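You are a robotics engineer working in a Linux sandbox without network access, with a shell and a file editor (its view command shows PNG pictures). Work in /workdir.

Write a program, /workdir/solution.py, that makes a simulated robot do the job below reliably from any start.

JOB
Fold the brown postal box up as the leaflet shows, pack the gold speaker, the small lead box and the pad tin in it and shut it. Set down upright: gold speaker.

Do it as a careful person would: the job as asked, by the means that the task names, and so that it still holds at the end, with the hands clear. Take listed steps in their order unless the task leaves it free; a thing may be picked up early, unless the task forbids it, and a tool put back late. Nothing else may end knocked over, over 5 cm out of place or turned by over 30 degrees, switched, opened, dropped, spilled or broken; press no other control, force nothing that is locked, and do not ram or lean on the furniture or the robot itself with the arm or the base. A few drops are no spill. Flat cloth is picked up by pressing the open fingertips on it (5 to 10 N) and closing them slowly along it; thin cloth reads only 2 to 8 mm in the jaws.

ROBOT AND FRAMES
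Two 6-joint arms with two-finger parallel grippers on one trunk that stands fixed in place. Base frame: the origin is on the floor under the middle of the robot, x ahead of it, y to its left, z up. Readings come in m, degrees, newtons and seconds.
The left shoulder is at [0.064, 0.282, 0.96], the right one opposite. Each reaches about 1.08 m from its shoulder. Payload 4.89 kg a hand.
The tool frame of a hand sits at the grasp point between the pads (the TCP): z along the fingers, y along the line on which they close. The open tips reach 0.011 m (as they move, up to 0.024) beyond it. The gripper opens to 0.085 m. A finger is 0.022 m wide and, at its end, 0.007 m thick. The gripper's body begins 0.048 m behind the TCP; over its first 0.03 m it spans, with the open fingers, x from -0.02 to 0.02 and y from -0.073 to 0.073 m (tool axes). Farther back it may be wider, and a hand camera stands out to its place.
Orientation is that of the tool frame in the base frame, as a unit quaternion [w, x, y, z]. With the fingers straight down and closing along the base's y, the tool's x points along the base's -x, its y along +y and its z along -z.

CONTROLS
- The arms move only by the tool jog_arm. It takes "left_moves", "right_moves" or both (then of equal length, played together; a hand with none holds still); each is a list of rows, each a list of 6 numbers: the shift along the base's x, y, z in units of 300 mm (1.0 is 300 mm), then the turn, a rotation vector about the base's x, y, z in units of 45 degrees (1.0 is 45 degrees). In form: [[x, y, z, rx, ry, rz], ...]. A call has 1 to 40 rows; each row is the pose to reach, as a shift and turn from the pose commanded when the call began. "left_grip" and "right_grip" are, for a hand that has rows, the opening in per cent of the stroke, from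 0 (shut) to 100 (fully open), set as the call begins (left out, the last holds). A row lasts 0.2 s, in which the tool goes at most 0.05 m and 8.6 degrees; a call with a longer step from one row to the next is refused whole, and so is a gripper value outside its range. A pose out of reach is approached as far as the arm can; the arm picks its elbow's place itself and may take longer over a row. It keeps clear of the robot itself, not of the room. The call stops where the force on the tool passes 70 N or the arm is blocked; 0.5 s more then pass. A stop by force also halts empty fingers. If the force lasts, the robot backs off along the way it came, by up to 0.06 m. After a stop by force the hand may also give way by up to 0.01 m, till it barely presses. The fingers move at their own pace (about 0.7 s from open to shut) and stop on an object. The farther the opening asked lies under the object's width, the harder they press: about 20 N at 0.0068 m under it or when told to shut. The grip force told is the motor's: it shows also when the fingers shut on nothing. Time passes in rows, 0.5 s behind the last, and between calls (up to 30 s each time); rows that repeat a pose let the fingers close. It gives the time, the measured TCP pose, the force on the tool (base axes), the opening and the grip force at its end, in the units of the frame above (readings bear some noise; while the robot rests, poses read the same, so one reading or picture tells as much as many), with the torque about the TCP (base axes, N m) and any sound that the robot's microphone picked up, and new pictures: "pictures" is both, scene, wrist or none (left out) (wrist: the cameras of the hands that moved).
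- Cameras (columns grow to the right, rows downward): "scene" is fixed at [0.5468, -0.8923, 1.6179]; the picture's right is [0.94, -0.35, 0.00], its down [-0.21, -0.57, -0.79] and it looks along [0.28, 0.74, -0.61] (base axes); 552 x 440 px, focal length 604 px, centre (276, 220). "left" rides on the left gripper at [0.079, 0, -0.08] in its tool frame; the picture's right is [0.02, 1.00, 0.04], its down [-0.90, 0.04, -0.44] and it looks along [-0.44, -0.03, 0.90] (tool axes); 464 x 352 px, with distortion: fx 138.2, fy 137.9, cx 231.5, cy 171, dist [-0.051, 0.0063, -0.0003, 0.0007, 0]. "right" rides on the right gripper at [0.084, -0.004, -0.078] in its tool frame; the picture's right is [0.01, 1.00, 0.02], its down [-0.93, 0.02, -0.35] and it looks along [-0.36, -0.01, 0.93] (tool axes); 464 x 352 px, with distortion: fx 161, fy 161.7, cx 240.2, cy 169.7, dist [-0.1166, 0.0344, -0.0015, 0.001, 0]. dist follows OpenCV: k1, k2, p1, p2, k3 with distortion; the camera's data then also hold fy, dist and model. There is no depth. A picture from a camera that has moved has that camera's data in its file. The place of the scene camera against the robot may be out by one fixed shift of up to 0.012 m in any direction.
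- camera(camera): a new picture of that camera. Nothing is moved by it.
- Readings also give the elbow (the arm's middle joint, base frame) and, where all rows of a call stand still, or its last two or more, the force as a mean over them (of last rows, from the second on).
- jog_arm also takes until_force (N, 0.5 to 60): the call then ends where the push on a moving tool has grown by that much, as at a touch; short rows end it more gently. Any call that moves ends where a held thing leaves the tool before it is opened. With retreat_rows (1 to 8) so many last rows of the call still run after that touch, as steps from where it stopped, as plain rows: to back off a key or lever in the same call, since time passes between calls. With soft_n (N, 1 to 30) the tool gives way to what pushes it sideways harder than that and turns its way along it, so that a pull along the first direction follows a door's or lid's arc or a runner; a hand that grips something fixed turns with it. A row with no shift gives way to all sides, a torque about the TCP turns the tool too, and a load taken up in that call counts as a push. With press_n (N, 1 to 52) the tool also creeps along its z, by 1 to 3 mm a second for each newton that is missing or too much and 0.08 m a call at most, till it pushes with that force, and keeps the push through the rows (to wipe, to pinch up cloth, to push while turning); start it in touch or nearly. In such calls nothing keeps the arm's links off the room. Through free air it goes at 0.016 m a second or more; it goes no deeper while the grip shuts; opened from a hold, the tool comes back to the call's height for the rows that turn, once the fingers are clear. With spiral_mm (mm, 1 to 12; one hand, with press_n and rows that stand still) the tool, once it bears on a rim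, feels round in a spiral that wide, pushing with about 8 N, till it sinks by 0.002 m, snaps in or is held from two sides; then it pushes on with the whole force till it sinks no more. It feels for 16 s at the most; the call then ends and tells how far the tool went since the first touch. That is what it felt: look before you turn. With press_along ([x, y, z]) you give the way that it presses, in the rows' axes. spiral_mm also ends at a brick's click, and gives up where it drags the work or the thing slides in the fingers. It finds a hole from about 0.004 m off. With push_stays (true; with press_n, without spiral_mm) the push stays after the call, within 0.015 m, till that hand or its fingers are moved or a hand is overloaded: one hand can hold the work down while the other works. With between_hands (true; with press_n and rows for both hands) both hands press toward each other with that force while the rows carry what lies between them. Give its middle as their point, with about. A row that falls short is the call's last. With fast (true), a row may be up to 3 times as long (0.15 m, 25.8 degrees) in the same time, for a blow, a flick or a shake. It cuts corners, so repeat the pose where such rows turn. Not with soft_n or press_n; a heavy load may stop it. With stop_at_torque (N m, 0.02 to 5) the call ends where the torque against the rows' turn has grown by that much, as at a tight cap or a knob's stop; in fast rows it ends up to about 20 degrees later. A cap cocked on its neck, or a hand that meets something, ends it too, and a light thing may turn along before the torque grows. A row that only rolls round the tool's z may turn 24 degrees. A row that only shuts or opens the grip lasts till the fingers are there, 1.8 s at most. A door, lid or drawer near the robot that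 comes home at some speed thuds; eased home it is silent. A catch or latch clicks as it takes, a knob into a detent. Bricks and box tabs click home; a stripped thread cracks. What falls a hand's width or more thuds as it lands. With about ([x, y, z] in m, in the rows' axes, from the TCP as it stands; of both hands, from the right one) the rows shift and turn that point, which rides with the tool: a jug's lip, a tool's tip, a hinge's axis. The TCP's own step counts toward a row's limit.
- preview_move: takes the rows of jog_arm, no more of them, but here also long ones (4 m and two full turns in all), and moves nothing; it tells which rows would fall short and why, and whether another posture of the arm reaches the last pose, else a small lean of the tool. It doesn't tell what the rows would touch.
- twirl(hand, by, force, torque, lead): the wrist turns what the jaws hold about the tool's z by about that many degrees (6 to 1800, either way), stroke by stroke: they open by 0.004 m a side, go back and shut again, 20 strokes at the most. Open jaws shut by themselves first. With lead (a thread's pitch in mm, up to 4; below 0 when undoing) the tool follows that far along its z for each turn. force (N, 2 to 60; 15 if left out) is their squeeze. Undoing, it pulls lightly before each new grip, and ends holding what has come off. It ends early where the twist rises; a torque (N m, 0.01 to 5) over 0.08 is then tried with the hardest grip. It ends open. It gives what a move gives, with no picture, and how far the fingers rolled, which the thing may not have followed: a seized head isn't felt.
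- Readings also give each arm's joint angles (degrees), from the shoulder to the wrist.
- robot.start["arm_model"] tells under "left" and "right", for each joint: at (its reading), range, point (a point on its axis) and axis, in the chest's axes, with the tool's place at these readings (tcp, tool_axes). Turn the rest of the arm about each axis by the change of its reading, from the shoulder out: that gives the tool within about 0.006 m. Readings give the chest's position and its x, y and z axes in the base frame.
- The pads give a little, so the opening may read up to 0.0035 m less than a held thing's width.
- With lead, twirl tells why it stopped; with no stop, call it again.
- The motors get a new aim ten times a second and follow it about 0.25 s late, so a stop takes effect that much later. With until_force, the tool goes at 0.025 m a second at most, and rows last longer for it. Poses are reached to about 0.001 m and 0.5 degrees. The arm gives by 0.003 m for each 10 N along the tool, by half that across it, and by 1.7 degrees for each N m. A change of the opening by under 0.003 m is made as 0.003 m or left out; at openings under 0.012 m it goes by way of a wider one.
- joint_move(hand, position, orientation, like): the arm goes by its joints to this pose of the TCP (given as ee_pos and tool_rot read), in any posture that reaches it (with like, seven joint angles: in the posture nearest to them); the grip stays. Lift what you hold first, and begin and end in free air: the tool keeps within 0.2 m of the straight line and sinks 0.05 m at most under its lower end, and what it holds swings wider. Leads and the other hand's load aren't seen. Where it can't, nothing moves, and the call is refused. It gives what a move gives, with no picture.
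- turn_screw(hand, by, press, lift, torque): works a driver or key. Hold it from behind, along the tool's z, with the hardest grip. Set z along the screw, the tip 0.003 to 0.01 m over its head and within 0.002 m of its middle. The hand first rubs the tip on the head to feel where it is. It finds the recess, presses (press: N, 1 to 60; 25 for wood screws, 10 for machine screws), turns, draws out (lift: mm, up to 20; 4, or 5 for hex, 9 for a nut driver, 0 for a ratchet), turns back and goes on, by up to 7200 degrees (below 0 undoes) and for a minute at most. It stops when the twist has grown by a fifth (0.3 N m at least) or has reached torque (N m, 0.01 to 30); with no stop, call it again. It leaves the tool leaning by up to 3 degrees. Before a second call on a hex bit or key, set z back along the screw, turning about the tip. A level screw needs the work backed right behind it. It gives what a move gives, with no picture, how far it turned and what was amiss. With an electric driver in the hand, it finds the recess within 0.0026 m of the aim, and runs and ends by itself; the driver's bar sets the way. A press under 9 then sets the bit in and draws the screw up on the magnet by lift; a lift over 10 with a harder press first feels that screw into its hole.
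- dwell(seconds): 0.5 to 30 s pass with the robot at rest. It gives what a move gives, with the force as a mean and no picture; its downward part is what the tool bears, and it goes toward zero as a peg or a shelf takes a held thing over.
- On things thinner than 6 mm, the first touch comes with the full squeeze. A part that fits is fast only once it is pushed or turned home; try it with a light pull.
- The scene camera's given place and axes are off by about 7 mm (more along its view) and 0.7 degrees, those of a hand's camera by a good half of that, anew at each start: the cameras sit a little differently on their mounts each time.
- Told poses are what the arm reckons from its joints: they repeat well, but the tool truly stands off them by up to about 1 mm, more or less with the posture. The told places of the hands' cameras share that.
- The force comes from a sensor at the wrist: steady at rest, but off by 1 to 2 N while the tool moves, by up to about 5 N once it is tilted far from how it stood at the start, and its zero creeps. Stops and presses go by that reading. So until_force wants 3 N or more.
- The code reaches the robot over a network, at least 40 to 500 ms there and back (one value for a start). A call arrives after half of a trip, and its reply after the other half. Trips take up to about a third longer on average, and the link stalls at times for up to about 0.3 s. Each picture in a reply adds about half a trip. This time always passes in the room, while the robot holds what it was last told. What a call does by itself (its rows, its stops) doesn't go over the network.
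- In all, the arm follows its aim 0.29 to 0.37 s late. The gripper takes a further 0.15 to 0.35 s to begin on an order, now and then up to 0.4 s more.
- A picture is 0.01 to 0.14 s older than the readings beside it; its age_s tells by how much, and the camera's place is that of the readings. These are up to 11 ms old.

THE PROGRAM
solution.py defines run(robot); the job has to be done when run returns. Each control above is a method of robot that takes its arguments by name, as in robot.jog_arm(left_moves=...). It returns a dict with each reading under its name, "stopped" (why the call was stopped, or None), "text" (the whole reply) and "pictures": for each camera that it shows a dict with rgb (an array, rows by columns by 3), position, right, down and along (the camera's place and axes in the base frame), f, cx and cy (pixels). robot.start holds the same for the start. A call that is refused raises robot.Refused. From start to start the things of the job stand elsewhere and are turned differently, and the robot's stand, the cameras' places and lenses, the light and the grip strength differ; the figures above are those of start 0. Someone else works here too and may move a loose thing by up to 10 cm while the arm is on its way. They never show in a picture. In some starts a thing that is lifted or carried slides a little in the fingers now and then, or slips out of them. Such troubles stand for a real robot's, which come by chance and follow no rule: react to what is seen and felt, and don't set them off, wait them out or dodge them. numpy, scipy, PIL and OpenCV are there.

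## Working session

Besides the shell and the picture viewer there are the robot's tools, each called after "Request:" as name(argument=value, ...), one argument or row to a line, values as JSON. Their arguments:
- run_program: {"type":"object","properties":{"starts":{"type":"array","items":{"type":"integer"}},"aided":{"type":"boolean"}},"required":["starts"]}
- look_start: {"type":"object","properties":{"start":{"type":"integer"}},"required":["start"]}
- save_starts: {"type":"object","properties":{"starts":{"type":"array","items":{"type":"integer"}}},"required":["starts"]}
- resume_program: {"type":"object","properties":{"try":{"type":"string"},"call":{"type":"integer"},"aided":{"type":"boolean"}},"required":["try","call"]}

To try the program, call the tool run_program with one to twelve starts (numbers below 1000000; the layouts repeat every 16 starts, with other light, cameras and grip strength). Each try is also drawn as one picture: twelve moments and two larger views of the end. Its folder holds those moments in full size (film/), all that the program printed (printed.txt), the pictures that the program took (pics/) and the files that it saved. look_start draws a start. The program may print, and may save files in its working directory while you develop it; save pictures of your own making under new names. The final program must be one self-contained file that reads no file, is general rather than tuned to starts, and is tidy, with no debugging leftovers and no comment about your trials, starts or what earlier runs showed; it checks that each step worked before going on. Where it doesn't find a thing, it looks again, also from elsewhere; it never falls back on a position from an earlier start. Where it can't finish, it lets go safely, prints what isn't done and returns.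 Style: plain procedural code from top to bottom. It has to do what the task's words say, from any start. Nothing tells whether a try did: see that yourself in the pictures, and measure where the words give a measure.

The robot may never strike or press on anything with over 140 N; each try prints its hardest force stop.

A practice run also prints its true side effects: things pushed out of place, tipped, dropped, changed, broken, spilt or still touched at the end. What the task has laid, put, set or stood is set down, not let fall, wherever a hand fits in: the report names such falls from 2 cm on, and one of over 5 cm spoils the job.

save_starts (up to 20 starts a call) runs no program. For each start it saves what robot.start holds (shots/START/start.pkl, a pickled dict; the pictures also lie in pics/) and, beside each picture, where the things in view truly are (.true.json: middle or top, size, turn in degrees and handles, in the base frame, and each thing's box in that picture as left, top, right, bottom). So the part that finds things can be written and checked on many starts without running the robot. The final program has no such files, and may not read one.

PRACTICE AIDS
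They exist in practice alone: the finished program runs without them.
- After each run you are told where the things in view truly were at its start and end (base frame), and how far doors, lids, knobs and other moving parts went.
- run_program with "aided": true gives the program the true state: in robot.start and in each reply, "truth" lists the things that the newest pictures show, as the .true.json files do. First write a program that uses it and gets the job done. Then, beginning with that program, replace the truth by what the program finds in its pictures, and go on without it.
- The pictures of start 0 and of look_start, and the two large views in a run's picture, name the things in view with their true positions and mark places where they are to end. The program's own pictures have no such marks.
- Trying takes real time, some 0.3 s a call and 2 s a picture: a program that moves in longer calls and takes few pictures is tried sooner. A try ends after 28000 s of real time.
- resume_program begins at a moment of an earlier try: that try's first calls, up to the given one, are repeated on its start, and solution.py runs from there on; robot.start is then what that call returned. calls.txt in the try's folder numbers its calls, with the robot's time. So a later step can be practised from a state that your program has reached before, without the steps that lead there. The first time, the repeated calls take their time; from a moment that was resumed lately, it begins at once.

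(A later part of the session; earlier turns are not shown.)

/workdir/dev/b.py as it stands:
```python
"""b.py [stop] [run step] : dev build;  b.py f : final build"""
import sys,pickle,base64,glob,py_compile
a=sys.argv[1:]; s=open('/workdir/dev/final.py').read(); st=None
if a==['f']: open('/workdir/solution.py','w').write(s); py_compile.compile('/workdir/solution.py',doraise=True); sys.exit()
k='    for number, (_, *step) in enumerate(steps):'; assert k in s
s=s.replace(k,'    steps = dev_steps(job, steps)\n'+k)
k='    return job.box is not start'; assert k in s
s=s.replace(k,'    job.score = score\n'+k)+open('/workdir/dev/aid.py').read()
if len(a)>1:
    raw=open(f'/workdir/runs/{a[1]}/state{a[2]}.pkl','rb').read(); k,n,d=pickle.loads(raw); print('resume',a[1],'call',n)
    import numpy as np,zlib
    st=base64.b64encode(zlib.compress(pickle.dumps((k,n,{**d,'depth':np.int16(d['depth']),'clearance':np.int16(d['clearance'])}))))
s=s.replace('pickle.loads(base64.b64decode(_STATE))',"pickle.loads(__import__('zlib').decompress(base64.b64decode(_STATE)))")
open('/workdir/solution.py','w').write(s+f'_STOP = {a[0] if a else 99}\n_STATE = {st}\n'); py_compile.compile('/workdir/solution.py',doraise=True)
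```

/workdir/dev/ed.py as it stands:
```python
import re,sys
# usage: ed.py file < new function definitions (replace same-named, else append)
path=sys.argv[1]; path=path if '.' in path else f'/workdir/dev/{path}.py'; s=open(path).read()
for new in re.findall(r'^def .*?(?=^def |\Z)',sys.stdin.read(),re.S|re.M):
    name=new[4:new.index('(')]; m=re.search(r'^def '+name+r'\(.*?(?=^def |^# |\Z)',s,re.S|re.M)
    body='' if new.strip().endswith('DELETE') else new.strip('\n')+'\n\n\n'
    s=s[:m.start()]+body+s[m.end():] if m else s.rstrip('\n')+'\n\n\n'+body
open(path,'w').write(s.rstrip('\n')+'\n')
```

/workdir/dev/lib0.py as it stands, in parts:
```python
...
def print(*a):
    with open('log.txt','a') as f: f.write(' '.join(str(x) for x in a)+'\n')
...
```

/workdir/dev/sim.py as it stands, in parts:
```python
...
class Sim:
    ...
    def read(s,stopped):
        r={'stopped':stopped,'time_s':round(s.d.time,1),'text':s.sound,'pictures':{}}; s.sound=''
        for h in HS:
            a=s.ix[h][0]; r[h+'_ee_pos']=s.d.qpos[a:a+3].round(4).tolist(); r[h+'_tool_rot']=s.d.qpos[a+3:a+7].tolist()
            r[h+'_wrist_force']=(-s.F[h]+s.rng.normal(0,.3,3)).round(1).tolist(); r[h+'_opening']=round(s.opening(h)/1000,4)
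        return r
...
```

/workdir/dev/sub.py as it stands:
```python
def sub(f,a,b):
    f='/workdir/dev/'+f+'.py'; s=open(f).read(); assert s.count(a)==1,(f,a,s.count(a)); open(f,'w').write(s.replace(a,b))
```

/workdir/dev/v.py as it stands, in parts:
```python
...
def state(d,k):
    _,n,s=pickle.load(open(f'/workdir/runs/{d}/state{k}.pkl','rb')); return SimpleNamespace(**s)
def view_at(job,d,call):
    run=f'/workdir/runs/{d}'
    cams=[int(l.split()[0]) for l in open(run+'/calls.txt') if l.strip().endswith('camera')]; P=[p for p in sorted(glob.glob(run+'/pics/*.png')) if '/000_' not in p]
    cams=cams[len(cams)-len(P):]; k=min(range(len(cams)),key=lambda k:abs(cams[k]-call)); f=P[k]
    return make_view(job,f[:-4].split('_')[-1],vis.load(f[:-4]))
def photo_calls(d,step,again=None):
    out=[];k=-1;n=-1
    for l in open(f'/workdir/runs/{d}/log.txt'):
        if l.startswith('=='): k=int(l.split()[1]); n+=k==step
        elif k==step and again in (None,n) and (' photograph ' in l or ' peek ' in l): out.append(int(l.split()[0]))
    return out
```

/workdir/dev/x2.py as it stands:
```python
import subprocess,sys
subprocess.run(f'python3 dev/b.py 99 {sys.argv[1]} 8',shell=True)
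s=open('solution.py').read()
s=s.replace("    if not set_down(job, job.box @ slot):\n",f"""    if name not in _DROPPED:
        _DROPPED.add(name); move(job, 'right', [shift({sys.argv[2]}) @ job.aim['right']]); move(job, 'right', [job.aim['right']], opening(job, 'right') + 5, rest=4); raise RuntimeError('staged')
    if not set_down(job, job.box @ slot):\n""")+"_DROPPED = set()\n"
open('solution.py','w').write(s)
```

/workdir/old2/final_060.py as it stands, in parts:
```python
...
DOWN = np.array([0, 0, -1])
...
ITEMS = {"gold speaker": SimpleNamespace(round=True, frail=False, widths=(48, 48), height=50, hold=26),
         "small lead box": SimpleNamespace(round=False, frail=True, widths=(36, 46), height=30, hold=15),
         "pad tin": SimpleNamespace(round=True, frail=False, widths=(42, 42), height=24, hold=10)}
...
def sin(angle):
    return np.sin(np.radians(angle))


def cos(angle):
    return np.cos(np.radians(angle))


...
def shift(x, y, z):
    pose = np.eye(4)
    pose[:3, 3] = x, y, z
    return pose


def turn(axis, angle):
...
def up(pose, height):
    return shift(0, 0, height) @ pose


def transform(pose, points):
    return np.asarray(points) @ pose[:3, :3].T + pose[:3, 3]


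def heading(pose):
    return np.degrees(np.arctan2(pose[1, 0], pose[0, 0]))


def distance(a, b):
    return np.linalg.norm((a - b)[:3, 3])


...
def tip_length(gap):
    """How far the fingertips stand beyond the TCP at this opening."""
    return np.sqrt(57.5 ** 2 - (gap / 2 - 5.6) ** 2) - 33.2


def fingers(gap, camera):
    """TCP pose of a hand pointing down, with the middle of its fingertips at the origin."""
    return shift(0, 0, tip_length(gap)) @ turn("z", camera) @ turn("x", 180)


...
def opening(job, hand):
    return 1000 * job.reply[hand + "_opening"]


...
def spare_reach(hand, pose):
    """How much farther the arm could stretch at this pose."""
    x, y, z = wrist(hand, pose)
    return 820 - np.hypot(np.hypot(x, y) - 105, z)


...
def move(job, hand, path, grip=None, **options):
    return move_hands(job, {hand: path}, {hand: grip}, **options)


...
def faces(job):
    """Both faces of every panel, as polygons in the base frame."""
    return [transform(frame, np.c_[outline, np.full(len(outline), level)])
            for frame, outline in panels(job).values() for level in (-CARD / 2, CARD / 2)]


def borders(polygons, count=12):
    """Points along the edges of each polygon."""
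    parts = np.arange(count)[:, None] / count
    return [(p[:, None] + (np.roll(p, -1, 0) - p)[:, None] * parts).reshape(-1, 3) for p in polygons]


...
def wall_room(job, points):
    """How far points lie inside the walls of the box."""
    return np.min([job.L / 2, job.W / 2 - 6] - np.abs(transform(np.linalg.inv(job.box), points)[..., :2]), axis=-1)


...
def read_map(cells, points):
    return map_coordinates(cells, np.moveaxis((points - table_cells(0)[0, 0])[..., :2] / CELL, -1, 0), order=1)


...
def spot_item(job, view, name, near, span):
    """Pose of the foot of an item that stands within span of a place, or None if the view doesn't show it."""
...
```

```bash
cd /workdir
python3 - <<'E'
import sys; sys.path.insert(0,'dev')
from sub import sub
sub('final','''def wall_room(job, points):
    """How far points lie inside the walls of the box."""
    return np.min([job.L / 2, job.W / 2 - 6] - np.abs(transform(np.linalg.inv(job.box), points)[..., :2]), axis=-1)


''','')
sub('final','''def wrist_roll(hand, pose):''','''def hand_room(pose, gap, points):
    """How far the nearest of the points lies outside a hand with this pose and opening."""
    x, y, z = transform(np.linalg.inv(pose @ shift(0, 0, tip_length(gap))), points).T
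    half_x, half_y = np.interp(-z, [35, 65, 95], [11, 20, 38]), gap / 2 + np.interp(-z, [0, 35, 48], [7, 12, 31])
    return np.max([abs(x) - half_x, abs(y) - half_y, z], axis=0).min()


def wrist_roll(hand, pose):''')
sub('final','''    item, options = ITEMS[name], []
''','''    item, options = ITEMS[name], []
    tops = [transform(feet[other] @ turn("z", a), [ITEMS[other].widths[0] / 2, 0, ITEMS[other].height]) for other in feet if other != name for a in range(0, 360, 20)]
''')
E
python3 dev/ed.py final <<'E'
def choose_grip(job, name, feet):
    """The grip on an item that is within reach and keeps the hand off the box and the others: foot, hold, width and lean."""
    item, options = ITEMS[name], []
    rims = [transform(feet[other], [[26 * cos(a), 26 * sin(a), ITEMS[other].height] for a in range(0, 360, 20)])
            for other in feet if other != name]
    obstacles = np.vstack([rim + depth * DOWN for rim in rims + borders(faces(job)) for depth in (0, 20, 40)])
    for angle, askew, lean in product(range(0, 360, 90), range(-40, 50, 10) if item.round else (-10, 0, 10), (0, 8, 16, 24)):
        foot, width = feet[name] @ turn("z", angle + askew), item.widths[angle % 180 == 0]
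        hold = shift(0, 0, item.hold + 8 + 9 * sin(lean)) @ turn("y", -lean) @ shift(0, 0, -8) @ fingers(width, 0)
        room, roll = hand_room(foot @ hold, width + 22, obstacles), abs(wrist_roll("right", foot @ hold))
        score = (min(20, room) + 3 * min(4, room) + 3 * min(15, spare_reach("right", up(foot @ hold, 70))) - 0.2 * lean
                 - 0.3 * width - 0.02 * roll - 10 * max(0, roll - 164) - 3 * abs(askew) * (not item.round))
        options.append((score, foot, hold, width, lean))
    return max(options, key=lambda option: option[0])[1:]
E
python3 - <<'E'
import sys; sys.path.insert(0,'dev')
from sub import sub
sub('final','''    if not move(job, "right", [foot @ hold], until_force=8):
        return None
''','''    move(job, "right", [foot @ hold], until_force=8)
    if distance(job.aim["right"], foot @ hold) > 8:
        return None
    hold = np.linalg.inv(foot) @ job.aim["right"]
''')
E
cat > dev/x3.py <<'E'
exec(open('/workdir/dev/v.py').read())
old={}; exec(open('/workdir/old2/final_060.py').read(),old)
runs={int(d.split('start')[1])%16:d.split('/')[-1] for d in sorted(glob.glob('/workdir/runs/05[01]_*')+glob.glob('/workdir/runs/060_*')) if os.path.exists(d+'/state9.pkl')}
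for k in sorted(runs):
    job=state(runs[k],8); v=view_at(job,runs[k],photo_calls(runs[k],8)[0]); edge=-read_map(job.depth,np.zeros((1,3)))[0]
    feet={n:spot_item(job,v,n,[edge+220,-150],230) for n in ITEMS}; feet={n:f for n,f in feet.items() if f is not None}; out=[]
    for n in list(feet):
        P=np.vstack([transform(feet[o],[[24*cos(a),24*sin(a),ITEMS[o].height-d] for a in range(0,360,20) for d in (0,20,40)]) for o in feet if o!=n]+borders(faces(job)))
        s=[]
        for f in old['choose_grip'],choose_grip:
            t=time.time(); foot,hold,w,lean=f(job,n,feet); s.append('%d/%d/%d r%d s%d'%(heading(foot),w,lean,min(40,hand_room(foot@hold,w+22,P)),min(20,spare_reach('right',up(foot@hold,70)))))
        out.append(s[0] if s[0]==s[1] else s[0]+' -> '+s[1]); del feet[n]
    feet={}
    for n,(x,y) in zip(ITEMS,[(job.L/2-44,-3),(44-job.L/2,0),(0,job.W/2-42)]):
        feet[n]=job.box@shift(x,y,4); foot,hold,w,lean=choose_grip(job,n,feet)
        P=np.vstack([transform(feet[o],[[24*cos(a),24*sin(a),ITEMS[o].height-d] for a in range(0,360,20) for d in (0,20,40)]) for o in feet if o!=n]+borders(faces(job)))
        out.append('%d/%d r%d'%(heading(foot),lean,hand_room(foot@hold,w+22,P)))
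    print(k,' | '.join(out))
print(time.time()-t)
E
python3 dev/x3.py
```

```text
0 180/48/0 r35 s20 | -102/36/0 r40 s20 | -160/42/0 r26 s20 | -32/8 r11 | 177/0 r5 | 177/0 r15
1 -170/48/0 r40 s20 | -165/36/0 r40 s20 | -170/42/0 r40 s20 | -152/0 r7 | 177/16 r1 | -172/0 r15
2 -170/48/0 r34 s20 | 179/36/0 r40 s20 | -160/42/0 r40 s20 | -152/0 r7 | 177/16 r2 | -172/8 r15
3 -160/48/0 r24 s20 | -78/36/0 r28 s20 | -160/42/0 r40 s20 | -151/0 r8 | 178/0 r8 | -171/0 r15
4 -160/48/0 r35 s20 | -126/46/0 r25 s20 | 180/42/0 r40 s20 | 0/8 r12 | 179/0 r6 | 0/8 r14
5 -149/48/0 r40 s20 | 180/46/0 r27 s20 | -160/42/0 r40 s20 | -152/0 r7 | 177/8 r0 | 177/0 r15
6 160/48/0 r26 s20 | -159/36/0 r36 s20 | -149/42/0 r40 s20 | 178/0 r12 | 178/0 r10 | -171/0 r15
7 -130/48/0 r27 s20 | 120/36/0 r40 s20 | -170/42/0 r40 s20 | -160/0 r12 | 179/0 r7 | 179/0 r14
8 -170/48/0 r25 s20 | -1/36/24 r40 s20 | -170/42/0 r40 s20 | 178/0 r12 | 178/0 r11 | -171/0 r15
9 -170/48/0 r31 s20 | 62/46/8 r39 s16 | 50/42/24 r40 s16 | -9/8 r9 | -179/0 r9 | -179/0 r15
10 -120/48/0 r23 s20 | -150/46/0 r22 s20 | -160/42/0 r40 s20 | 177/0 r12 | 177/0 r12 | 177/0 r15
11 180/48/0 r20 s20 -> 170/48/0 r22 s20 | 165/36/0 r37 s20 | -149/42/0 r40 s20 | 177/0 r10 | 177/0 r11 | -172/0 r15
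12 -160/48/0 r40 s20 | -159/36/0 r27 s20 | -149/42/0 r40 s20 | 149/0 r8 | 179/0 r6 | 179/0 r13
13 -170/48/0 r26 s20 | -105/36/0 r40 s20 | -170/42/0 r40 s20 | -173/0 r13 | -173/0 r10 | -163/0 r15
14 -160/48/0 r38 s20 | 180/46/0 r17 s20 | -160/42/0 r40 s20 | -152/0 r7 | 177/8 r3 | 177/0 r15
15 150/48/0 r26 s20 | -111/46/0 r37 s20 | -149/42/0 r40 s20 | -161/0 r10 | 178/0 r4 | 178/0 r15
0.09781813621520996
```

```bash
cd /workdir && python3 dev/x2.py 060_start113 0,0,0 && python3 dev/lint.py
```

```text
resume 060_start113 call 245
unused: ['run', 'peek', '_wrap', '_item']
unused local _item {'view'}
```

Request:
resume_program(
  try="060_start113",
  call=245,
  aided=true,
)

```text
start 113: the program ran to its end; ended at 867 s after 158 calls; force stops 0; side effects: none; picture: runs/062_start113/film.png
truly, at the start (base frame, m): brown postal box middle [0.489, 0.056, 0.744], turned -64.0 degrees; gold speaker middle [0.48, -0.19, 0.772], turned 146.0 degrees; brown postal box inside top [0.49, 0.057, 0.745], turned -64.0 degrees; small lead box middle [0.564, -0.212, 0.761], turned -76.0 degrees; pad tin middle [0.642, -0.177, 0.759], turned -130.0 degrees; spray bottle middle [0.522, -0.475, 0.877], turned -133.0 degrees; order tray middle [0.569, -0.187, 0.748], turned 107.0 degrees; brown postal box back wall middle [0.576, 0.098, 0.744], turned to -0.0 degrees (shut 90.0, open 0.0); brown postal box lid middle [0.659, 0.138, 0.744], turned to -0.0 degrees (shut 90.0, open 0.0); brown postal box left back ear middle [0.511, 0.219, 0.744], turned to 0.0 degrees (shut 90.0, open 0.0); brown postal box left lid wing middle [0.608, 0.251, 0.744], turned to 0.0 degrees (shut 90.0, open 0.0); brown postal box left side middle [0.429, 0.179,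 0.744], turned to -0.0 degrees (shut 90.0, open 0.0); brown postal box lid flap middle [0.737, 0.176, 0.744], turned to -0.0 degrees (shut 90.0, open 0.0); brown postal box right lid wing middle [0.715, 0.028, 0.744], turned to 0.0 degrees (shut 90.0, open 0.0); brown postal box right front ear middle [0.464, -0.108, 0.744], turned to -0.0 degrees (shut 90.0, open 0.0); brown postal box right side middle [0.548, -0.067, 0.744], turned to -0.0 degrees (shut 90.0, open 0.0)
truly, at the end (base frame, m): brown postal box wall top middle [0.545, 0.102, 0.807], turned to 85.7 degrees (shut 90.0, open 0.0); brown postal box lid middle [0.548, 0.171, 0.805], turned to 93.9 degrees (shut 90.0, open 0.0); brown postal box front wall middle [0.545, 0.098, 0.776], turned to 89.6 degrees (shut 90.0, open 0.0); brown postal box inner wall middle [0.545, 0.106, 0.776], turned to 93.7 degrees (shut 90.0, open 0.0); brown postal box lid flap middle [0.546, 0.11, 0.776], turned to 86.0 degrees (shut 90.0, open 0.0); brown postal box right side middle [0.653, 0.16, 0.776], turned to 89.6 degrees (shut 90.0, open 0.0); brown postal box back wall middle [0.55, 0.23, 0.776], turned to 88.1 degrees (shut 90.0, open 0.0); brown postal box left side middle [0.443, 0.168, 0.776], turned to 89.6 degrees (shut 90.0, open 0.0); order tray middle [0.569, -0.187, 0.748], turned 107.0 degrees; postal box leaflet middle [0.906, 0.081, 0.875], turned -96.0 degrees
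truly, parts that move: brown postal box back wall turns from 90 (shut) to 0 (open) degrees: -0 at the start, -0.5 to 90.4 on the way, 88.1 at the end; brown postal box lid turns from 90 (shut) to 0 (open) degrees: -0 at the start, -0.1 to 93.9 on the way, 93.9 at the end; brown postal box left back ear turns from 90 (shut) to 0 (open) degrees: 0 at the start, -74 to 155.6 on the way, 89.6 at the end; brown postal box left lid wing turns from 90 (shut) to 0 (open) degrees: 0 at the start, 0 to 172 on the way, 95.5 at the end; brown postal box left side turns from 90 (shut) to 0 (open) degrees: -0 at the start, -0 to 160 on the way, 89.6 at the end; brown postal box lid flap turns from 90 (shut) to 0 (open) degrees: -0 at the start, -20.1 to 109.9 on the way, 86 at the end; brown postal box right lid wing turns from 90 (shut) to 0 (open) degrees: 0 at the start, 0 to 172 on the way, 95.4 at the end; brown postal box right front ear turns from 90 (shut) to 0 (open) degrees: -0 at the start, -71.2 to 154.6 on the way, 89.6 at the end
A move was cut short: staged
A move was cut short: staged
A move was cut short: staged
```

```bash
cd /workdir && cat > dev/q.sh <<'E'
python3 dev/l.py "$@" | sed -E 's/#F [0-9]+ \[[^]]*\] [-0-9,]*//g; s/#S [0-9.]+//g; s/ > [^#;]*//g; s/#I . None//g; s/ +/ /g; s/stopped in row.*as was asked[^#]*/TOUCH /' | cut -c1-300
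E
bash dev/q.sh 062 8 11 s
```

```text
##### 062_start113
== 8 pack the gold speaker call 245#I G [2. 1.] -146 #I B [-0. -0.] 1 #I T [ 1. -3.] 130 #I G [-0. -0.] -146#d1#d0
== 8 pack the gold speaker call 265 AGAIN #I B [-0. -0.] -0 #I T [ 1. -3.] 130 #I B [-0. 0.] -0 #I G [-26. -15.] -132 #I T [ 1. -3.] 130 #I G [-1. 0.] -132 #I G [0. 0.] -132 #d0#I G [1. 0.] -150
== 9 pack the small lead box call 291 #I T [1. 1.] 130 #I B [-0. 0.] -0 #I B [ 1. -1.] -0 #d1#d1
== 9 pack the small lead box call 315 AGAIN #I T [ 1. -3.] 130 #I G [-28. -15.] -149 #I B [2. 0.] -0 #I T [ 1. -3.] 130 #I B [0. 0.] -0 #d1#I B [ 1. -1.] -0
== 10 pack the pad tin call 341 #I T [ 1. -3.] 130 #I T [1. 0.] 130 #d2
355 place 767.6 R o43.7 heard: thud#d1
== 10 pack the pad tin call 361 AGAIN #I G [-25. -15.] -149 #I B [1. 0.] -3 #I T [-1. -0.] 139 #I T [ 0. -1.] 139 #d1#I T [ 1. -1.] 122
== 11 shut the lid call 384 #d2#R lid 90 #R back 95
```

```bash
cd /workdir && n=0; for d in runs/0[3-6]*; do [ -f $d/log.txt ] || continue; if grep -q "^== .*\(pack\|tin\)" $d/log.txt; then n=$((n+1)); awk '/^== /{f=($0 ~ /pack/)} f' $d/log.txt | grep -E "held thing left|thud" | sed "s|^|$d |" | cut -c1-130; fi; done; echo $n; for d in runs/054_*; do echo -n "$d $(wc -l < $d/calls.txt) "; cat $d/printed.txt | cut -c1-100; echo; done | grep -v '^$'
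```

```text
runs/051_start86 293 travel 618.7 R stopped in row 4 (right hand): the held thing left the tool; the commanded pose is now the mea
runs/051_start93 265 travel 588.9 R e[-19,-116,5] heard: thud stopped in row 13 (right hand): the held thing left the tool; the co
runs/062_start113 355 place 767.6 R o43.7 heard: thud
57
runs/054_start101 319 
runs/054_start103 342 
runs/054_start104 328 
runs/054_start105 324 
runs/054_start107 259 Not done: roll and lock the front wall, raise the back wall, fold the lid's wings and flap, stand th
runs/054_start108 328 
runs/054_start109 311 
runs/054_start111 334 
runs/054_start96 328 
runs/054_start99 316 
```

```bash
cd /workdir && python3 - <<'E'
import sys; sys.path.insert(0,'dev')
from sub import sub
sub('final','"""Looks over the table for an item; gives the feet of all items seen with it."""','"""Looks over the table for an item; gives its foot and those of the items seen with it or packed before."""')
sub('final','''        feet = {other: spot_item(job, view, other, [x, y], 230) for other in ITEMS}
''','''        feet = {other: spot_item(job, view, other, [x, y], 230) for other in ITEMS if other not in job.packed} | job.packed
''')
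sub('final','''        if foot is not None:
            return np.linalg.norm(foot[:2, 3] - target[:2]) < 12
''','''        if foot is not None and np.linalg.norm(foot[:2, 3] - target[:2]) < 12:
            job.packed[name] = foot
            return True
''')
sub('final','''white={}, picked_at=None,
                          box=''','''white={}, picked_at=None,
                          packed={}, box=''')
E
python3 --version; python3 dev/b.py f; python3 dev/lint.py; python3 dev/b.py
```

```text
Python 3.13.15
unused: ['run']
```

Request:
run_program(
  starts=[124,125,126,127,128,129,130,132,136,137,140,142],
)

```text
start 124: the program ran to its end; ended at 707 s after 332 calls; force stops 0; side effects: none; picture: runs/063_start124/film.png
truly, at the start (base frame, m): brown postal box middle [0.417, 0.247, 0.732], turned -96.0 degrees; gold speaker middle [0.583, -0.041, 0.76], turned -23.0 degrees; brown postal box inside top [0.419, 0.247, 0.733], turned -96.0 degrees; small lead box middle [0.484, -0.028, 0.75], turned -69.0 degrees; pad tin middle [0.433, -0.064, 0.747], turned -59.0 degrees; brown postal box left back ear middle [0.518, 0.359, 0.732], turned to 0.0 degrees (shut 90.0, open 0.0); brown postal box left lid wing middle [0.61, 0.337, 0.732], turned to 0.0 degrees (shut 90.0, open 0.0); order tray middle [0.499, -0.04, 0.737], turned -71.0 degrees; brown postal box left side middle [0.43, 0.369, 0.732], turned to -0.0 degrees (shut 90.0, open 0.0); brown postal box back wall middle [0.509, 0.237, 0.732], turned to -0.0 degrees (shut 90.0, open 0.0); brown postal box lid middle [0.595, 0.228, 0.732], turned to -0.0 degrees (shut 90.0, open 0.0); brown postal box lid flap middle [0.677, 0.219, 0.732], turned to -0.0 degrees (shut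 90.0, open 0.0); brown postal box left front ear middle [0.343, 0.378, 0.732], turned to -0.0 degrees (shut 90.0, open 0.0); brown postal box right lid wing middle [0.586, 0.118, 0.732], turned to 0.0 degrees (shut 90.0, open 0.0); brown postal box right back ear middle [0.492, 0.116, 0.732], turned to 0.0 degrees (shut 90.0, open 0.0); postal box leaflet middle [0.898, 0.344, 0.863], turned -101.0 degrees
truly, at the end (base frame, m): brown postal box wall top middle [0.524, 0.251, 0.791], turned to 86.8 degrees (shut 90.0, open 0.0); brown postal box lid middle [0.525, 0.317, 0.789], turned to 93.5 degrees (shut 90.0, open 0.0); brown postal box front wall middle [0.524, 0.247, 0.762], turned to 89.5 degrees (shut 90.0, open 0.0); brown postal box inner wall middle [0.524, 0.255, 0.762], turned to 92.5 degrees (shut 90.0, open 0.0); brown postal box lid flap middle [0.524, 0.259, 0.763], turned to 86.4 degrees (shut 90.0, open 0.0); brown postal box right side middle [0.618, 0.309, 0.762], turned to 89.5 degrees (shut 90.0, open 0.0); brown postal box left lid wing middle [0.439, 0.316, 0.768], turned to 95.1 degrees (shut 90.0, open 0.0); brown postal box left side middle [0.432, 0.311, 0.762], turned to 89.5 degrees (shut 90.0, open 0.0); brown postal box back wall middle [0.526, 0.374, 0.762], turned to 87.9 degrees (shut 90.0, open 0.0); order tray middle [0.499, -0.04, 0.737], turned -71.0 degrees; postal box leaflet middle [0.898, 0.344, 0.863], turned -101.0 degrees
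truly, parts that move: brown postal box left back ear turns from 90 (shut) to 0 (open) degrees: 0 at the start, -69.2 to 150.8 on the way, 89.5 at the end; brown postal box left lid wing turns from 90 (shut) to 0 (open) degrees: 0 at the start, 0 to 172 on the way, 95.1 at the end; brown postal box left side turns from 90 (shut) to 0 (open) degrees: -0 at the start, -0 to 158.4 on the way, 89.5 at the end; brown postal box back wall turns from 90 (shut) to 0 (open) degrees: -0 at the start, -1.1 to 90.4 on the way, 87.9 at the end; brown postal box lid turns from 90 (shut) to 0 (open) degrees: -0 at the start, -0 to 93.5 on the way, 93.5 at the end; brown postal box lid flap turns from 90 (shut) to 0 (open) degrees: -0 at the start, -22.4 to 108.7 on the way, 86.4 at the end; brown postal box left front ear turns from 90 (shut) to 0 (open) degrees: -0 at the start, -69.4 to 152.3 on the way, 89.6 at the end; brown postal box right lid wing turns from 90 (shut) to 0 (open) degrees: 0 at the start, 0 to 172 on the way, 95.2 at the end

start 125: the program ran to its end; ended at 695 s after 316 calls; force stops 0; side effects: none; picture: runs/063_start125/film.png
truly, at the start (base frame, m): brown postal box middle [0.471, 0.124, 0.735], turned 1.0 degrees; gold speaker middle [0.519, -0.324, 0.762], turned 175.0 degrees; brown postal box inside top [0.471, 0.126, 0.737], turned 1.0 degrees; small lead box middle [0.567, -0.264, 0.752], turned 167.0 degrees; pad tin middle [0.578, -0.16, 0.749], turned 141.0 degrees; spray bottle middle [0.705, -0.524, 0.869], turned -171.0 degrees; order tray middle [0.559, -0.258, 0.739], turned 168.0 degrees; brown postal box right side middle [0.607, 0.126, 0.735], turned to -0.0 degrees (shut 90.0, open 0.0); brown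 postal box right front ear middle [0.608, 0.028, 0.735], turned to -0.0 degrees (shut 90.0, open 0.0); brown postal box right back ear middle [0.605, 0.222, 0.735], turned to 0.0 degrees (shut 90.0, open 0.0); brown postal box front wall middle [0.473, 0.024, 0.735], turned to -0.0 degrees (shut 90.0, open 0.0); brown postal box back wall middle [0.47, 0.225, 0.735], turned to -0.0 degrees (shut 90.0, open 0.0); brown postal box wall top middle [0.473, -0.01, 0.735], turned to 0.0 degrees (shut 90.0, open 0.0); brown postal box inner wall middle [0.474, -0.043, 0.735], turned to 0.0 degrees (shut 90.0, open 0.0); brown postal box right lid wing middle [0.591, 0.325, 0.735], turned to 0.0 degrees (shut 90.0, open 0.0); brown postal box left side middle [0.336, 0.122, 0.735], turned to -0.0 degrees (shut 90.0, open 0.0)
truly, at the end (base frame, m): brown postal box wall top middle [0.546, 0.102, 0.796], turned to 88.2 degrees (shut 90.0, open 0.0); brown postal box lid middle [0.545, 0.176, 0.794], turned to 93.2 degrees (shut 90.0, open 0.0); brown postal box front wall middle [0.546, 0.099, 0.766], turned to 89.5 degrees (shut 90.0, open 0.0); brown postal box inner wall middle [0.545, 0.106, 0.766], turned to 91.1 degrees (shut 90.0, open 0.0); brown postal box lid flap middle [0.545, 0.11, 0.766], turned to 86.7 degrees (shut 90.0, open 0.0); brown postal box right side middle [0.65, 0.17, 0.766], turned to 89.5 degrees (shut 90.0, open 0.0); brown postal box back wall middle [0.544, 0.24, 0.766], turned to 88.5 degrees (shut 90.0, open 0.0); brown postal box left side middle [0.44, 0.168, 0.766], turned to 89.5 degrees (shut 90.0, open 0.0); postal box leaflet middle [0.903, 0.044, 0.866], turned -82.0 degrees; order tray middle [0.559, -0.259, 0.739], turned 168.0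 degrees
truly, parts that move: brown postal box right side turns from 90 (shut) to 0 (open) degrees: -0 at the start, -0 to 158.5 on the way, 89.5 at the end; brown postal box right front ear turns from 90 (shut) to 0 (open) degrees: -0 at the start, -69.7 to 153.1 on the way, 89.6 at the end; brown postal box right back ear turns from 90 (shut) to 0 (open) degrees: 0 at the start, -69.4 to 154.5 on the way, 89.5 at the end; brown postal box front wall turns from 90 (shut) to 0 (open) degrees: -0 at the start, -0 to 91.2 on the way, 89.5 at the end; brown postal box back wall turns from 90 (shut) to 0 (open) degrees: -0 at the start, -1.8 to 90.5 on the way, 88.5 at the end; brown postal box wall top turns from 90 (shut) to 0 (open) degrees: 0 at the start, -0.2 to 93.1 on the way, 88.2 at the end; brown postal box inner wall turns from 90 (shut) to 0 (open) degrees: 0 at the start, 0 to 120.5 on the way, 91.1 at the end; brown postal box right lid wing turns from 90 (shut) to 0 (open) degrees: 0 at the start, 0 to 172 on the way, 96.1 at the end

start 126: the program ran to its end; ended at 658 s after 321 calls; force stops 0; side effects: none; picture: runs/063_start126/film.png
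truly, at the start (base frame, m): brown postal box middle [0.379, 0.193, 0.743], turned -85.0 degrees; gold speaker middle [0.316, -0.17, 0.77], turned -6.0 degrees; brown postal box inside top [0.38, 0.193, 0.744], turned -85.0 degrees; small lead box middle [0.386, -0.154, 0.76], turned 2.0 degrees; pad tin middle [0.439, -0.115, 0.757], turned 21.0 degrees; order tray middle [0.383, -0.135, 0.747], turned 114.0 degrees; brown postal box left lid wing middle [0.547, 0.325, 0.743], turned to 0.0 degrees (shut 90.0, open 0.0); postal box leaflet middle [0.865, 0.26, 0.874], turned -86.0 degrees; brown postal box lid flap middle [0.634, 0.214, 0.743], turned to -0.0 degrees (shut 90.0, open 0.0); brown postal box lid middle [0.553, 0.207, 0.743], turned to -0.0 degrees (shut 90.0, open 0.0); brown postal box left back ear middle [0.454, 0.33, 0.743], turned to 0.0 degrees (shut 90.0, open 0.0); brown postal box right back ear middle [0.476, 0.07, 0.743], turned to 0.0 degrees (shut 90.0, open 0.0); brown postal box back wall middle [0.469, 0.2, 0.743], turned to -0.0 degrees (shut 90.0, open 0.0); brown postal box right lid wing middle [0.566, 0.09, 0.743], turned to 0.0 degrees (shut 90.0, open 0.0); brown postal box right side middle [0.39, 0.063, 0.743], turned to -0.0 degrees (shut 90.0, open 0.0); spray bottle middle [0.877, -0.131, 0.876], turned -55.0 degrees
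truly, at the end (base frame, m): brown postal box wall top middle [0.533, 0.152, 0.803], turned to 84.1 degrees (shut 90.0, open 0.0); brown postal box lid middle [0.533, 0.217, 0.8], turned to 94.7 degrees (shut 90.0, open 0.0); brown postal box front wall middle [0.534, 0.149, 0.773], turned to 89.6 degrees (shut 90.0, open 0.0); brown postal box inner wall middle [0.533, 0.156, 0.774], turned to 95.2 degrees (shut 90.0, open 0.0); brown postal box lid flap middle [0.533, 0.161, 0.771], turned to 85.1 degrees (shut 90.0, open 0.0); brown postal box right side middle [0.633, 0.211, 0.773], turned to 89.7 degrees (shut 90.0, open 0.0); brown postal box left lid wing middle [0.438, 0.213, 0.778], turned to 95.0 degrees (shut 90.0, open 0.0); brown postal box back wall middle [0.532, 0.271, 0.773], turned to 88.1 degrees (shut 90.0, open 0.0); brown postal box left side middle [0.432, 0.208, 0.773], turned to 89.7 degrees (shut 90.0, open 0.0); postal box leaflet middle [0.865, 0.26, 0.874], turned -86.0 degrees; order tray middle [0.383, -0.135, 0.747], turned 114.0 degrees; spray bottle middle [0.877, -0.131, 0.876], turned -55.0 degrees
truly, parts that move: brown postal box left lid wing turns from 90 (shut) to 0 (open) degrees: 0 at the start, 0 to 172 on the way, 95 at the end; brown postal box lid flap turns from 90 (shut) to 0 (open) degrees: -0 at the start, -20.7 to 109.8 on the way, 85.1 at the end; brown postal box lid turns from 90 (shut) to 0 (open) degrees: -0 at the start, -0 to 94.7 on the way, 94.7 at the end; brown postal box left back ear turns from 90 (shut) to 0 (open) degrees: 0 at the start, -72.8 to 153.3 on the way, 89.8 at the end; brown postal box right back ear turns from 90 (shut) to 0 (open) degrees: 0 at the start, -70.7 to 152.6 on the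 way, 89.8 at the end; brown postal box back wall turns from 90 (shut) to 0 (open) degrees: -0 at the start, -1.5 to 90.5 on the way, 88.1 at the end; brown postal box right lid wing turns from 90 (shut) to 0 (open) degrees: 0 at the start, 0 to 172 on the way, 95.1 at the end; brown postal box right side turns from 90 (shut) to 0 (open) degrees: -0 at the start, -0 to 158.9 on the way, 89.7 at the end

start 127: the program ran to its end; ended at 716 s after 340 calls; force stops 0; side effects: none; picture: runs/063_start127/film.png
truly, at the start (base frame, m): brown postal box middle [0.505, 0.265, 0.734], turned -64.0 degrees; gold speaker middle [0.596, -0.143, 0.76], turned -105.0 degrees; brown postal box inside top [0.507, 0.266, 0.735], turned -64.0 degrees; small lead box middle [0.566, -0.072, 0.751], turned 71.0 degrees; pad tin middle [0.562, 0.006, 0.749], turned -163.0 degrees; spray bottle middle [0.832, -0.267, 0.867], turned -165.0 degrees; brown postal box left back ear middle [0.533, 0.421, 0.734], turned to 0.0 degrees (shut 90.0, open 0.0); brown postal box left side middle [0.449, 0.38, 0.734], turned to -0.0 degrees (shut 90.0, open 0.0); order tray middle [0.581, -0.087, 0.738], turned -170.0 degrees; brown postal box left lid wing middle [0.632, 0.455, 0.734], turned to 0.0 degrees (shut 90.0, open 0.0); brown postal box back wall middle [0.595, 0.309, 0.734], turned to -0.0 degrees (shut 90.0, open 0.0); brown postal box lid middle [0.68, 0.35, 0.734], turned to -0.0 degrees (shut 90.0, open 0.0); brown postal box left front ear middle [0.365, 0.339, 0.734], turned to -0.0 degrees (shut 90.0, open 0.0); brown postal box front wall middle [0.416, 0.221, 0.734], turned to -0.0 degrees (shut 90.0, open 0.0); brown postal box lid flap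 middle [0.76, 0.39, 0.734], turned to -0.0 degrees (shut 90.0, open 0.0); brown postal box wall top middle [0.384, 0.205, 0.734], turned to -0.0 degrees (shut 90.0, open 0.0)
truly, at the end (base frame, m): brown postal box wall top middle [0.545, 0.293, 0.798], turned to 89.2 degrees (shut 90.0, open 0.0); brown postal box lid middle [0.543, 0.363, 0.795], turned to 92.6 degrees (shut 90.0, open 0.0); brown postal box front wall middle [0.545, 0.289, 0.766], turned to 89.6 degrees (shut 90.0, open 0.0); brown postal box inner wall middle [0.545, 0.296, 0.766], turned to 90.2 degrees (shut 90.0, open 0.0); brown postal box lid flap middle [0.545, 0.3, 0.765], turned to 87.5 degrees (shut 90.0, open 0.0); brown postal box right side middle [0.639, 0.36, 0.766], turned to 89.5 degrees (shut 90.0, open 0.0); brown postal box left lid wing middle [0.454, 0.358, 0.772], turned to 95.9 degrees (shut 90.0, open 0.0); brown postal box back wall middle [0.541, 0.425, 0.766], turned to 89.6 degrees (shut 90.0, open 0.0); brown postal box left side middle [0.446, 0.354, 0.766], turned to 89.5 degrees (shut 90.0, open 0.0); order tray middle [0.58, -0.089, 0.738], turned -170.0 degrees; postal box leaflet middle [0.982, 0.147, 0.865], turned -97.0 degrees
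truly, parts that move: brown postal box left back ear turns from 90 (shut) to 0 (open) degrees: 0 at the start, -72.6 to 155.3 on the way, 89.6 at the end; brown postal box left side turns from 90 (shut) to 0 (open) degrees: -0 at the start, -0 to 159.6 on the way, 89.5 at the end; brown postal box left lid wing turns from 90 (shut) to 0 (open) degrees: 0 at the start, 0 to 172 on the way, 95.9 at the end; brown postal box back wall turns from 90 (shut) to 0 (open) degrees: -0 at the start, -0.6 to 90.4 on the way, 89.6 at the end; brown postal box lid turns from 90 (shut) to 0 (open) degrees: -0 at the start, -0.1 to 92.6 on the way, 92.6 at the end; brown postal box left front ear turns from 90 (shut) to 0 (open) degrees: -0 at the start, -72.6 to 155.2 on the way, 89.6 at the end; brown postal box front wall turns from 90 (shut) to 0 (open) degrees: -0 at the start, -0.5 to 90.4 on the way, 89.6 at the end; brown postal box lid flap turns from 90 (shut) to 0 (open) degrees: -0 at the start, -18.9 to 109.3 on the way, 87.5 at the end

start 128: the program ran to its end; ended at 788 s after 340 calls; force stops 0; side effects: none; picture: runs/063_start128/film.png
truly, at the start (base frame, m): brown postal box middle [0.802, 0.245, 0.74], turned -25.0 degrees; gold speaker middle [0.851, -0.245, 0.768], turned 43.0 degrees; brown postal box inside top [0.803, 0.247, 0.741], turned -25.0 degrees; small lead box middle [0.845, -0.144, 0.758], turned -14.0 degrees; pad tin middle [0.846, -0.035, 0.755], turned 138.0 degrees; brown postal box left side middle [0.689, 0.298, 0.74], turned to -0.0 degrees (shut 90.0, open 0.0); brown postal box left front ear middle [0.651, 0.217, 0.74], turned to -0.0 degrees (shut 90.0, open 0.0); brown postal box left back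 ear middle [0.727, 0.38, 0.74], turned to 0.0 degrees (shut 90.0, open 0.0); brown postal box front wall middle [0.762, 0.16, 0.74], turned to -0.0 degrees (shut 90.0, open 0.0); brown postal box back wall middle [0.842, 0.331, 0.74], turned to -0.0 degrees (shut 90.0, open 0.0); brown postal box wall top middle [0.748, 0.129, 0.74], turned to 0.0 degrees (shut 90.0, open 0.0); brown postal box left lid wing middle [0.779, 0.462, 0.74], turned to 0.0 degrees (shut 90.0, open 0.0); brown postal box inner wall middle [0.734, 0.099, 0.74], turned to 0.0 degrees (shut 90.0, open 0.0); brown postal box lid middle [0.88, 0.412, 0.74], turned to -0.0 degrees (shut 90.0, open 0.0); brown postal box right side middle [0.916, 0.192, 0.74], turned to -0.0 degrees (shut 90.0, open 0.0); order tray middle [0.852, -0.139, 0.745], turned 177.0 degrees
truly, at the end (base frame, m): brown postal box wall top middle [0.74, 0.054, 0.801], turned to 88.0 degrees (shut 90.0, open 0.0); brown postal box lid middle [0.742, 0.122, 0.798], turned to 94.2 degrees (shut 90.0, open 0.0); brown postal box front wall middle [0.74, 0.051, 0.77], turned to 89.5 degrees (shut 90.0, open 0.0); brown postal box inner wall middle [0.74, 0.058, 0.771], turned to 91.3 degrees (shut 90.0, open 0.0); brown postal box lid flap middle [0.74, 0.063, 0.77], turned to 85.7 degrees (shut 90.0, open 0.0); brown postal box right side middle [0.836, 0.112, 0.77], turned to 89.6 degrees (shut 90.0, open 0.0); brown postal box left lid wing middle [0.653, 0.123, 0.776], turned to 95.3 degrees (shut 90.0, open 0.0); brown postal box back wall middle [0.743, 0.18, 0.77], turned to 88.1 degrees (shut 90.0, open 0.0); brown postal box left side middle [0.647, 0.118, 0.77], turned to 89.6 degrees (shut 90.0, open 0.0);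 brown postal box left back ear middle [0.678, 0.178, 0.77], turned to 89.6 degrees (shut 90.0, open 0.0); order tray middle [0.852, -0.139, 0.745], turned 177.0 degrees
truly, parts that move: brown postal box left side turns from 90 (shut) to 0 (open) degrees: -0 at the start, -0.1 to 158.6 on the way, 89.6 at the end; brown postal box left front ear turns from 90 (shut) to 0 (open) degrees: -0 at the start, -69.9 to 153.2 on the way, 89.6 at the end; brown postal box left back ear turns from 90 (shut) to 0 (open) degrees: 0 at the start, -69.6 to 153.4 on the way, 89.6 at the end; brown postal box front wall turns from 90 (shut) to 0 (open) degrees: -0 at the start, -0.1 to 90.4 on the way, 89.5 at the end; brown postal box back wall turns from 90 (shut) to 0 (open) degrees: -0 at the start, -1.7 to 90.4 on the way, 88.1 at the end; brown postal box wall top turns from 90 (shut) to 0 (open) degrees: 0 at the start, -0.2 to 94.5 on the way, 88 at the end; brown postal box left lid wing turns from 90 (shut) to 0 (open) degrees: 0 at the start, 0 to 172 on the way, 95.3 at the end; brown postal box inner wall turns from 90 (shut) to 0 (open) degrees: 0 at the start, 0 to 108.6 on the way, 91.3 at the end

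start 129: the program ran to its end; ended at 791 s after 388 calls; force stops 0; side effects: none; picture: runs/063_start129/film.png
truly, at the start (base frame, m): brown postal box middle [0.489, 0.056, 0.744], turned -64.0 degrees; gold speaker middle [0.48, -0.19, 0.772], turned 146.0 degrees; brown postal box inside top [0.49, 0.057, 0.745], turned -64.0 degrees; small lead box middle [0.564, -0.212, 0.761], turned -76.0 degrees; pad tin middle [0.642, -0.177, 0.759], turned -130.0 degrees; brown postal box back wall middle [0.576, 0.098, 0.744], turned to -0.0 degrees (shut 90.0, open 0.0); brown postal box lid middle [0.659, 0.138, 0.744], turned to -0.0 degrees (shut 90.0, open 0.0); brown postal box left back ear middle [0.511, 0.219, 0.744], turned to 0.0 degrees (shut 90.0, open 0.0); brown postal box left lid wing middle [0.608, 0.251, 0.744], turned to 0.0 degrees (shut 90.0, open 0.0); spray bottle middle [0.522, -0.475, 0.877], turned -133.0 degrees; brown postal box left side middle [0.429, 0.179, 0.744], turned to -0.0 degrees (shut 90.0, open 0.0); brown postal box lid flap middle [0.737, 0.176, 0.744], turned to -0.0 degrees (shut 90.0, open 0.0); brown postal box right lid wing middle [0.715, 0.028, 0.744], turned to 0.0 degrees (shut 90.0, open 0.0); brown postal box right back ear middle [0.63, -0.027, 0.744], turned to 0.0 degrees (shut 90.0, open 0.0); order tray middle [0.569, -0.187, 0.748], turned 107.0 degrees; brown postal box right side middle [0.548, -0.067, 0.744], turned to -0.0 degrees (shut 90.0, open 0.0)
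truly, at the end (base frame, m): brown postal box wall top middle [0.542, 0.104, 0.807], turned to 88.7 degrees (shut 90.0, open 0.0); brown postal box lid middle [0.546, 0.173, 0.805], turned to 94.2 degrees (shut 90.0, open 0.0); brown postal box front wall middle [0.542, 0.101, 0.776], turned to 89.6 degrees (shut 90.0, open 0.0); brown postal box inner wall middle [0.542, 0.108, 0.776], turned to 90.7 degrees (shut 90.0, open 0.0); brown postal box lid flap middle [0.542, 0.113, 0.775], turned to 85.7 degrees (shut 90.0, open 0.0); brown postal box right side middle [0.65, 0.161, 0.776], turned to 89.6 degrees (shut 90.0, open 0.0); brown postal box back wall middle [0.549, 0.232, 0.776], turned to 88.2 degrees (shut 90.0, open 0.0); brown postal box left side middle [0.44, 0.172, 0.776], turned to 89.6 degrees (shut 90.0, open 0.0); order tray middle [0.569, -0.186, 0.748], turned 107.0 degrees; postal box leaflet middle [0.906, 0.081, 0.875], turned -96.0 degrees
truly, parts that move: brown postal box back wall turns from 90 (shut) to 0 (open) degrees: -0 at the start, -0.9 to 90.4 on the way, 88.2 at the end; brown postal box lid turns from 90 (shut) to 0 (open) degrees: -0 at the start, -0.2 to 94.2 on the way, 94.2 at the end; brown postal box left back ear turns from 90 (shut) to 0 (open) degrees: 0 at the start, -72.6 to 154.4 on the way, 89.6 at the end; brown postal box left lid wing turns from 90 (shut) to 0 (open) degrees: 0 at the start, 0 to 172 on the way, 95.3 at the end; brown postal box left side turns from 90 (shut) to 0 (open) degrees: -0 at the start, -0 to 159.6 on the way, 89.6 at the end; brown postal box lid flap turns from 90 (shut) to 0 (open) degrees: -0 at the start, -23.7 to 111.2 on the way, 85.7 at the end; brown postal box right lid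 wing turns from 90 (shut) to 0 (open) degrees: 0 at the start, 0 to 172 on the way, 95.1 at the end; brown postal box right back ear turns from 90 (shut) to 0 (open) degrees: 0 at the start, -70 to 154.3 on the way, 89.6 at the end
A move was cut short: stopped in row 1 (right hand): the held thing left the tool; the commanded pose is now the measured one

start 130: the program ran to its end; ended at 792 s after 386 calls; force stops 0; side effects: none; picture: runs/063_start130/film.png
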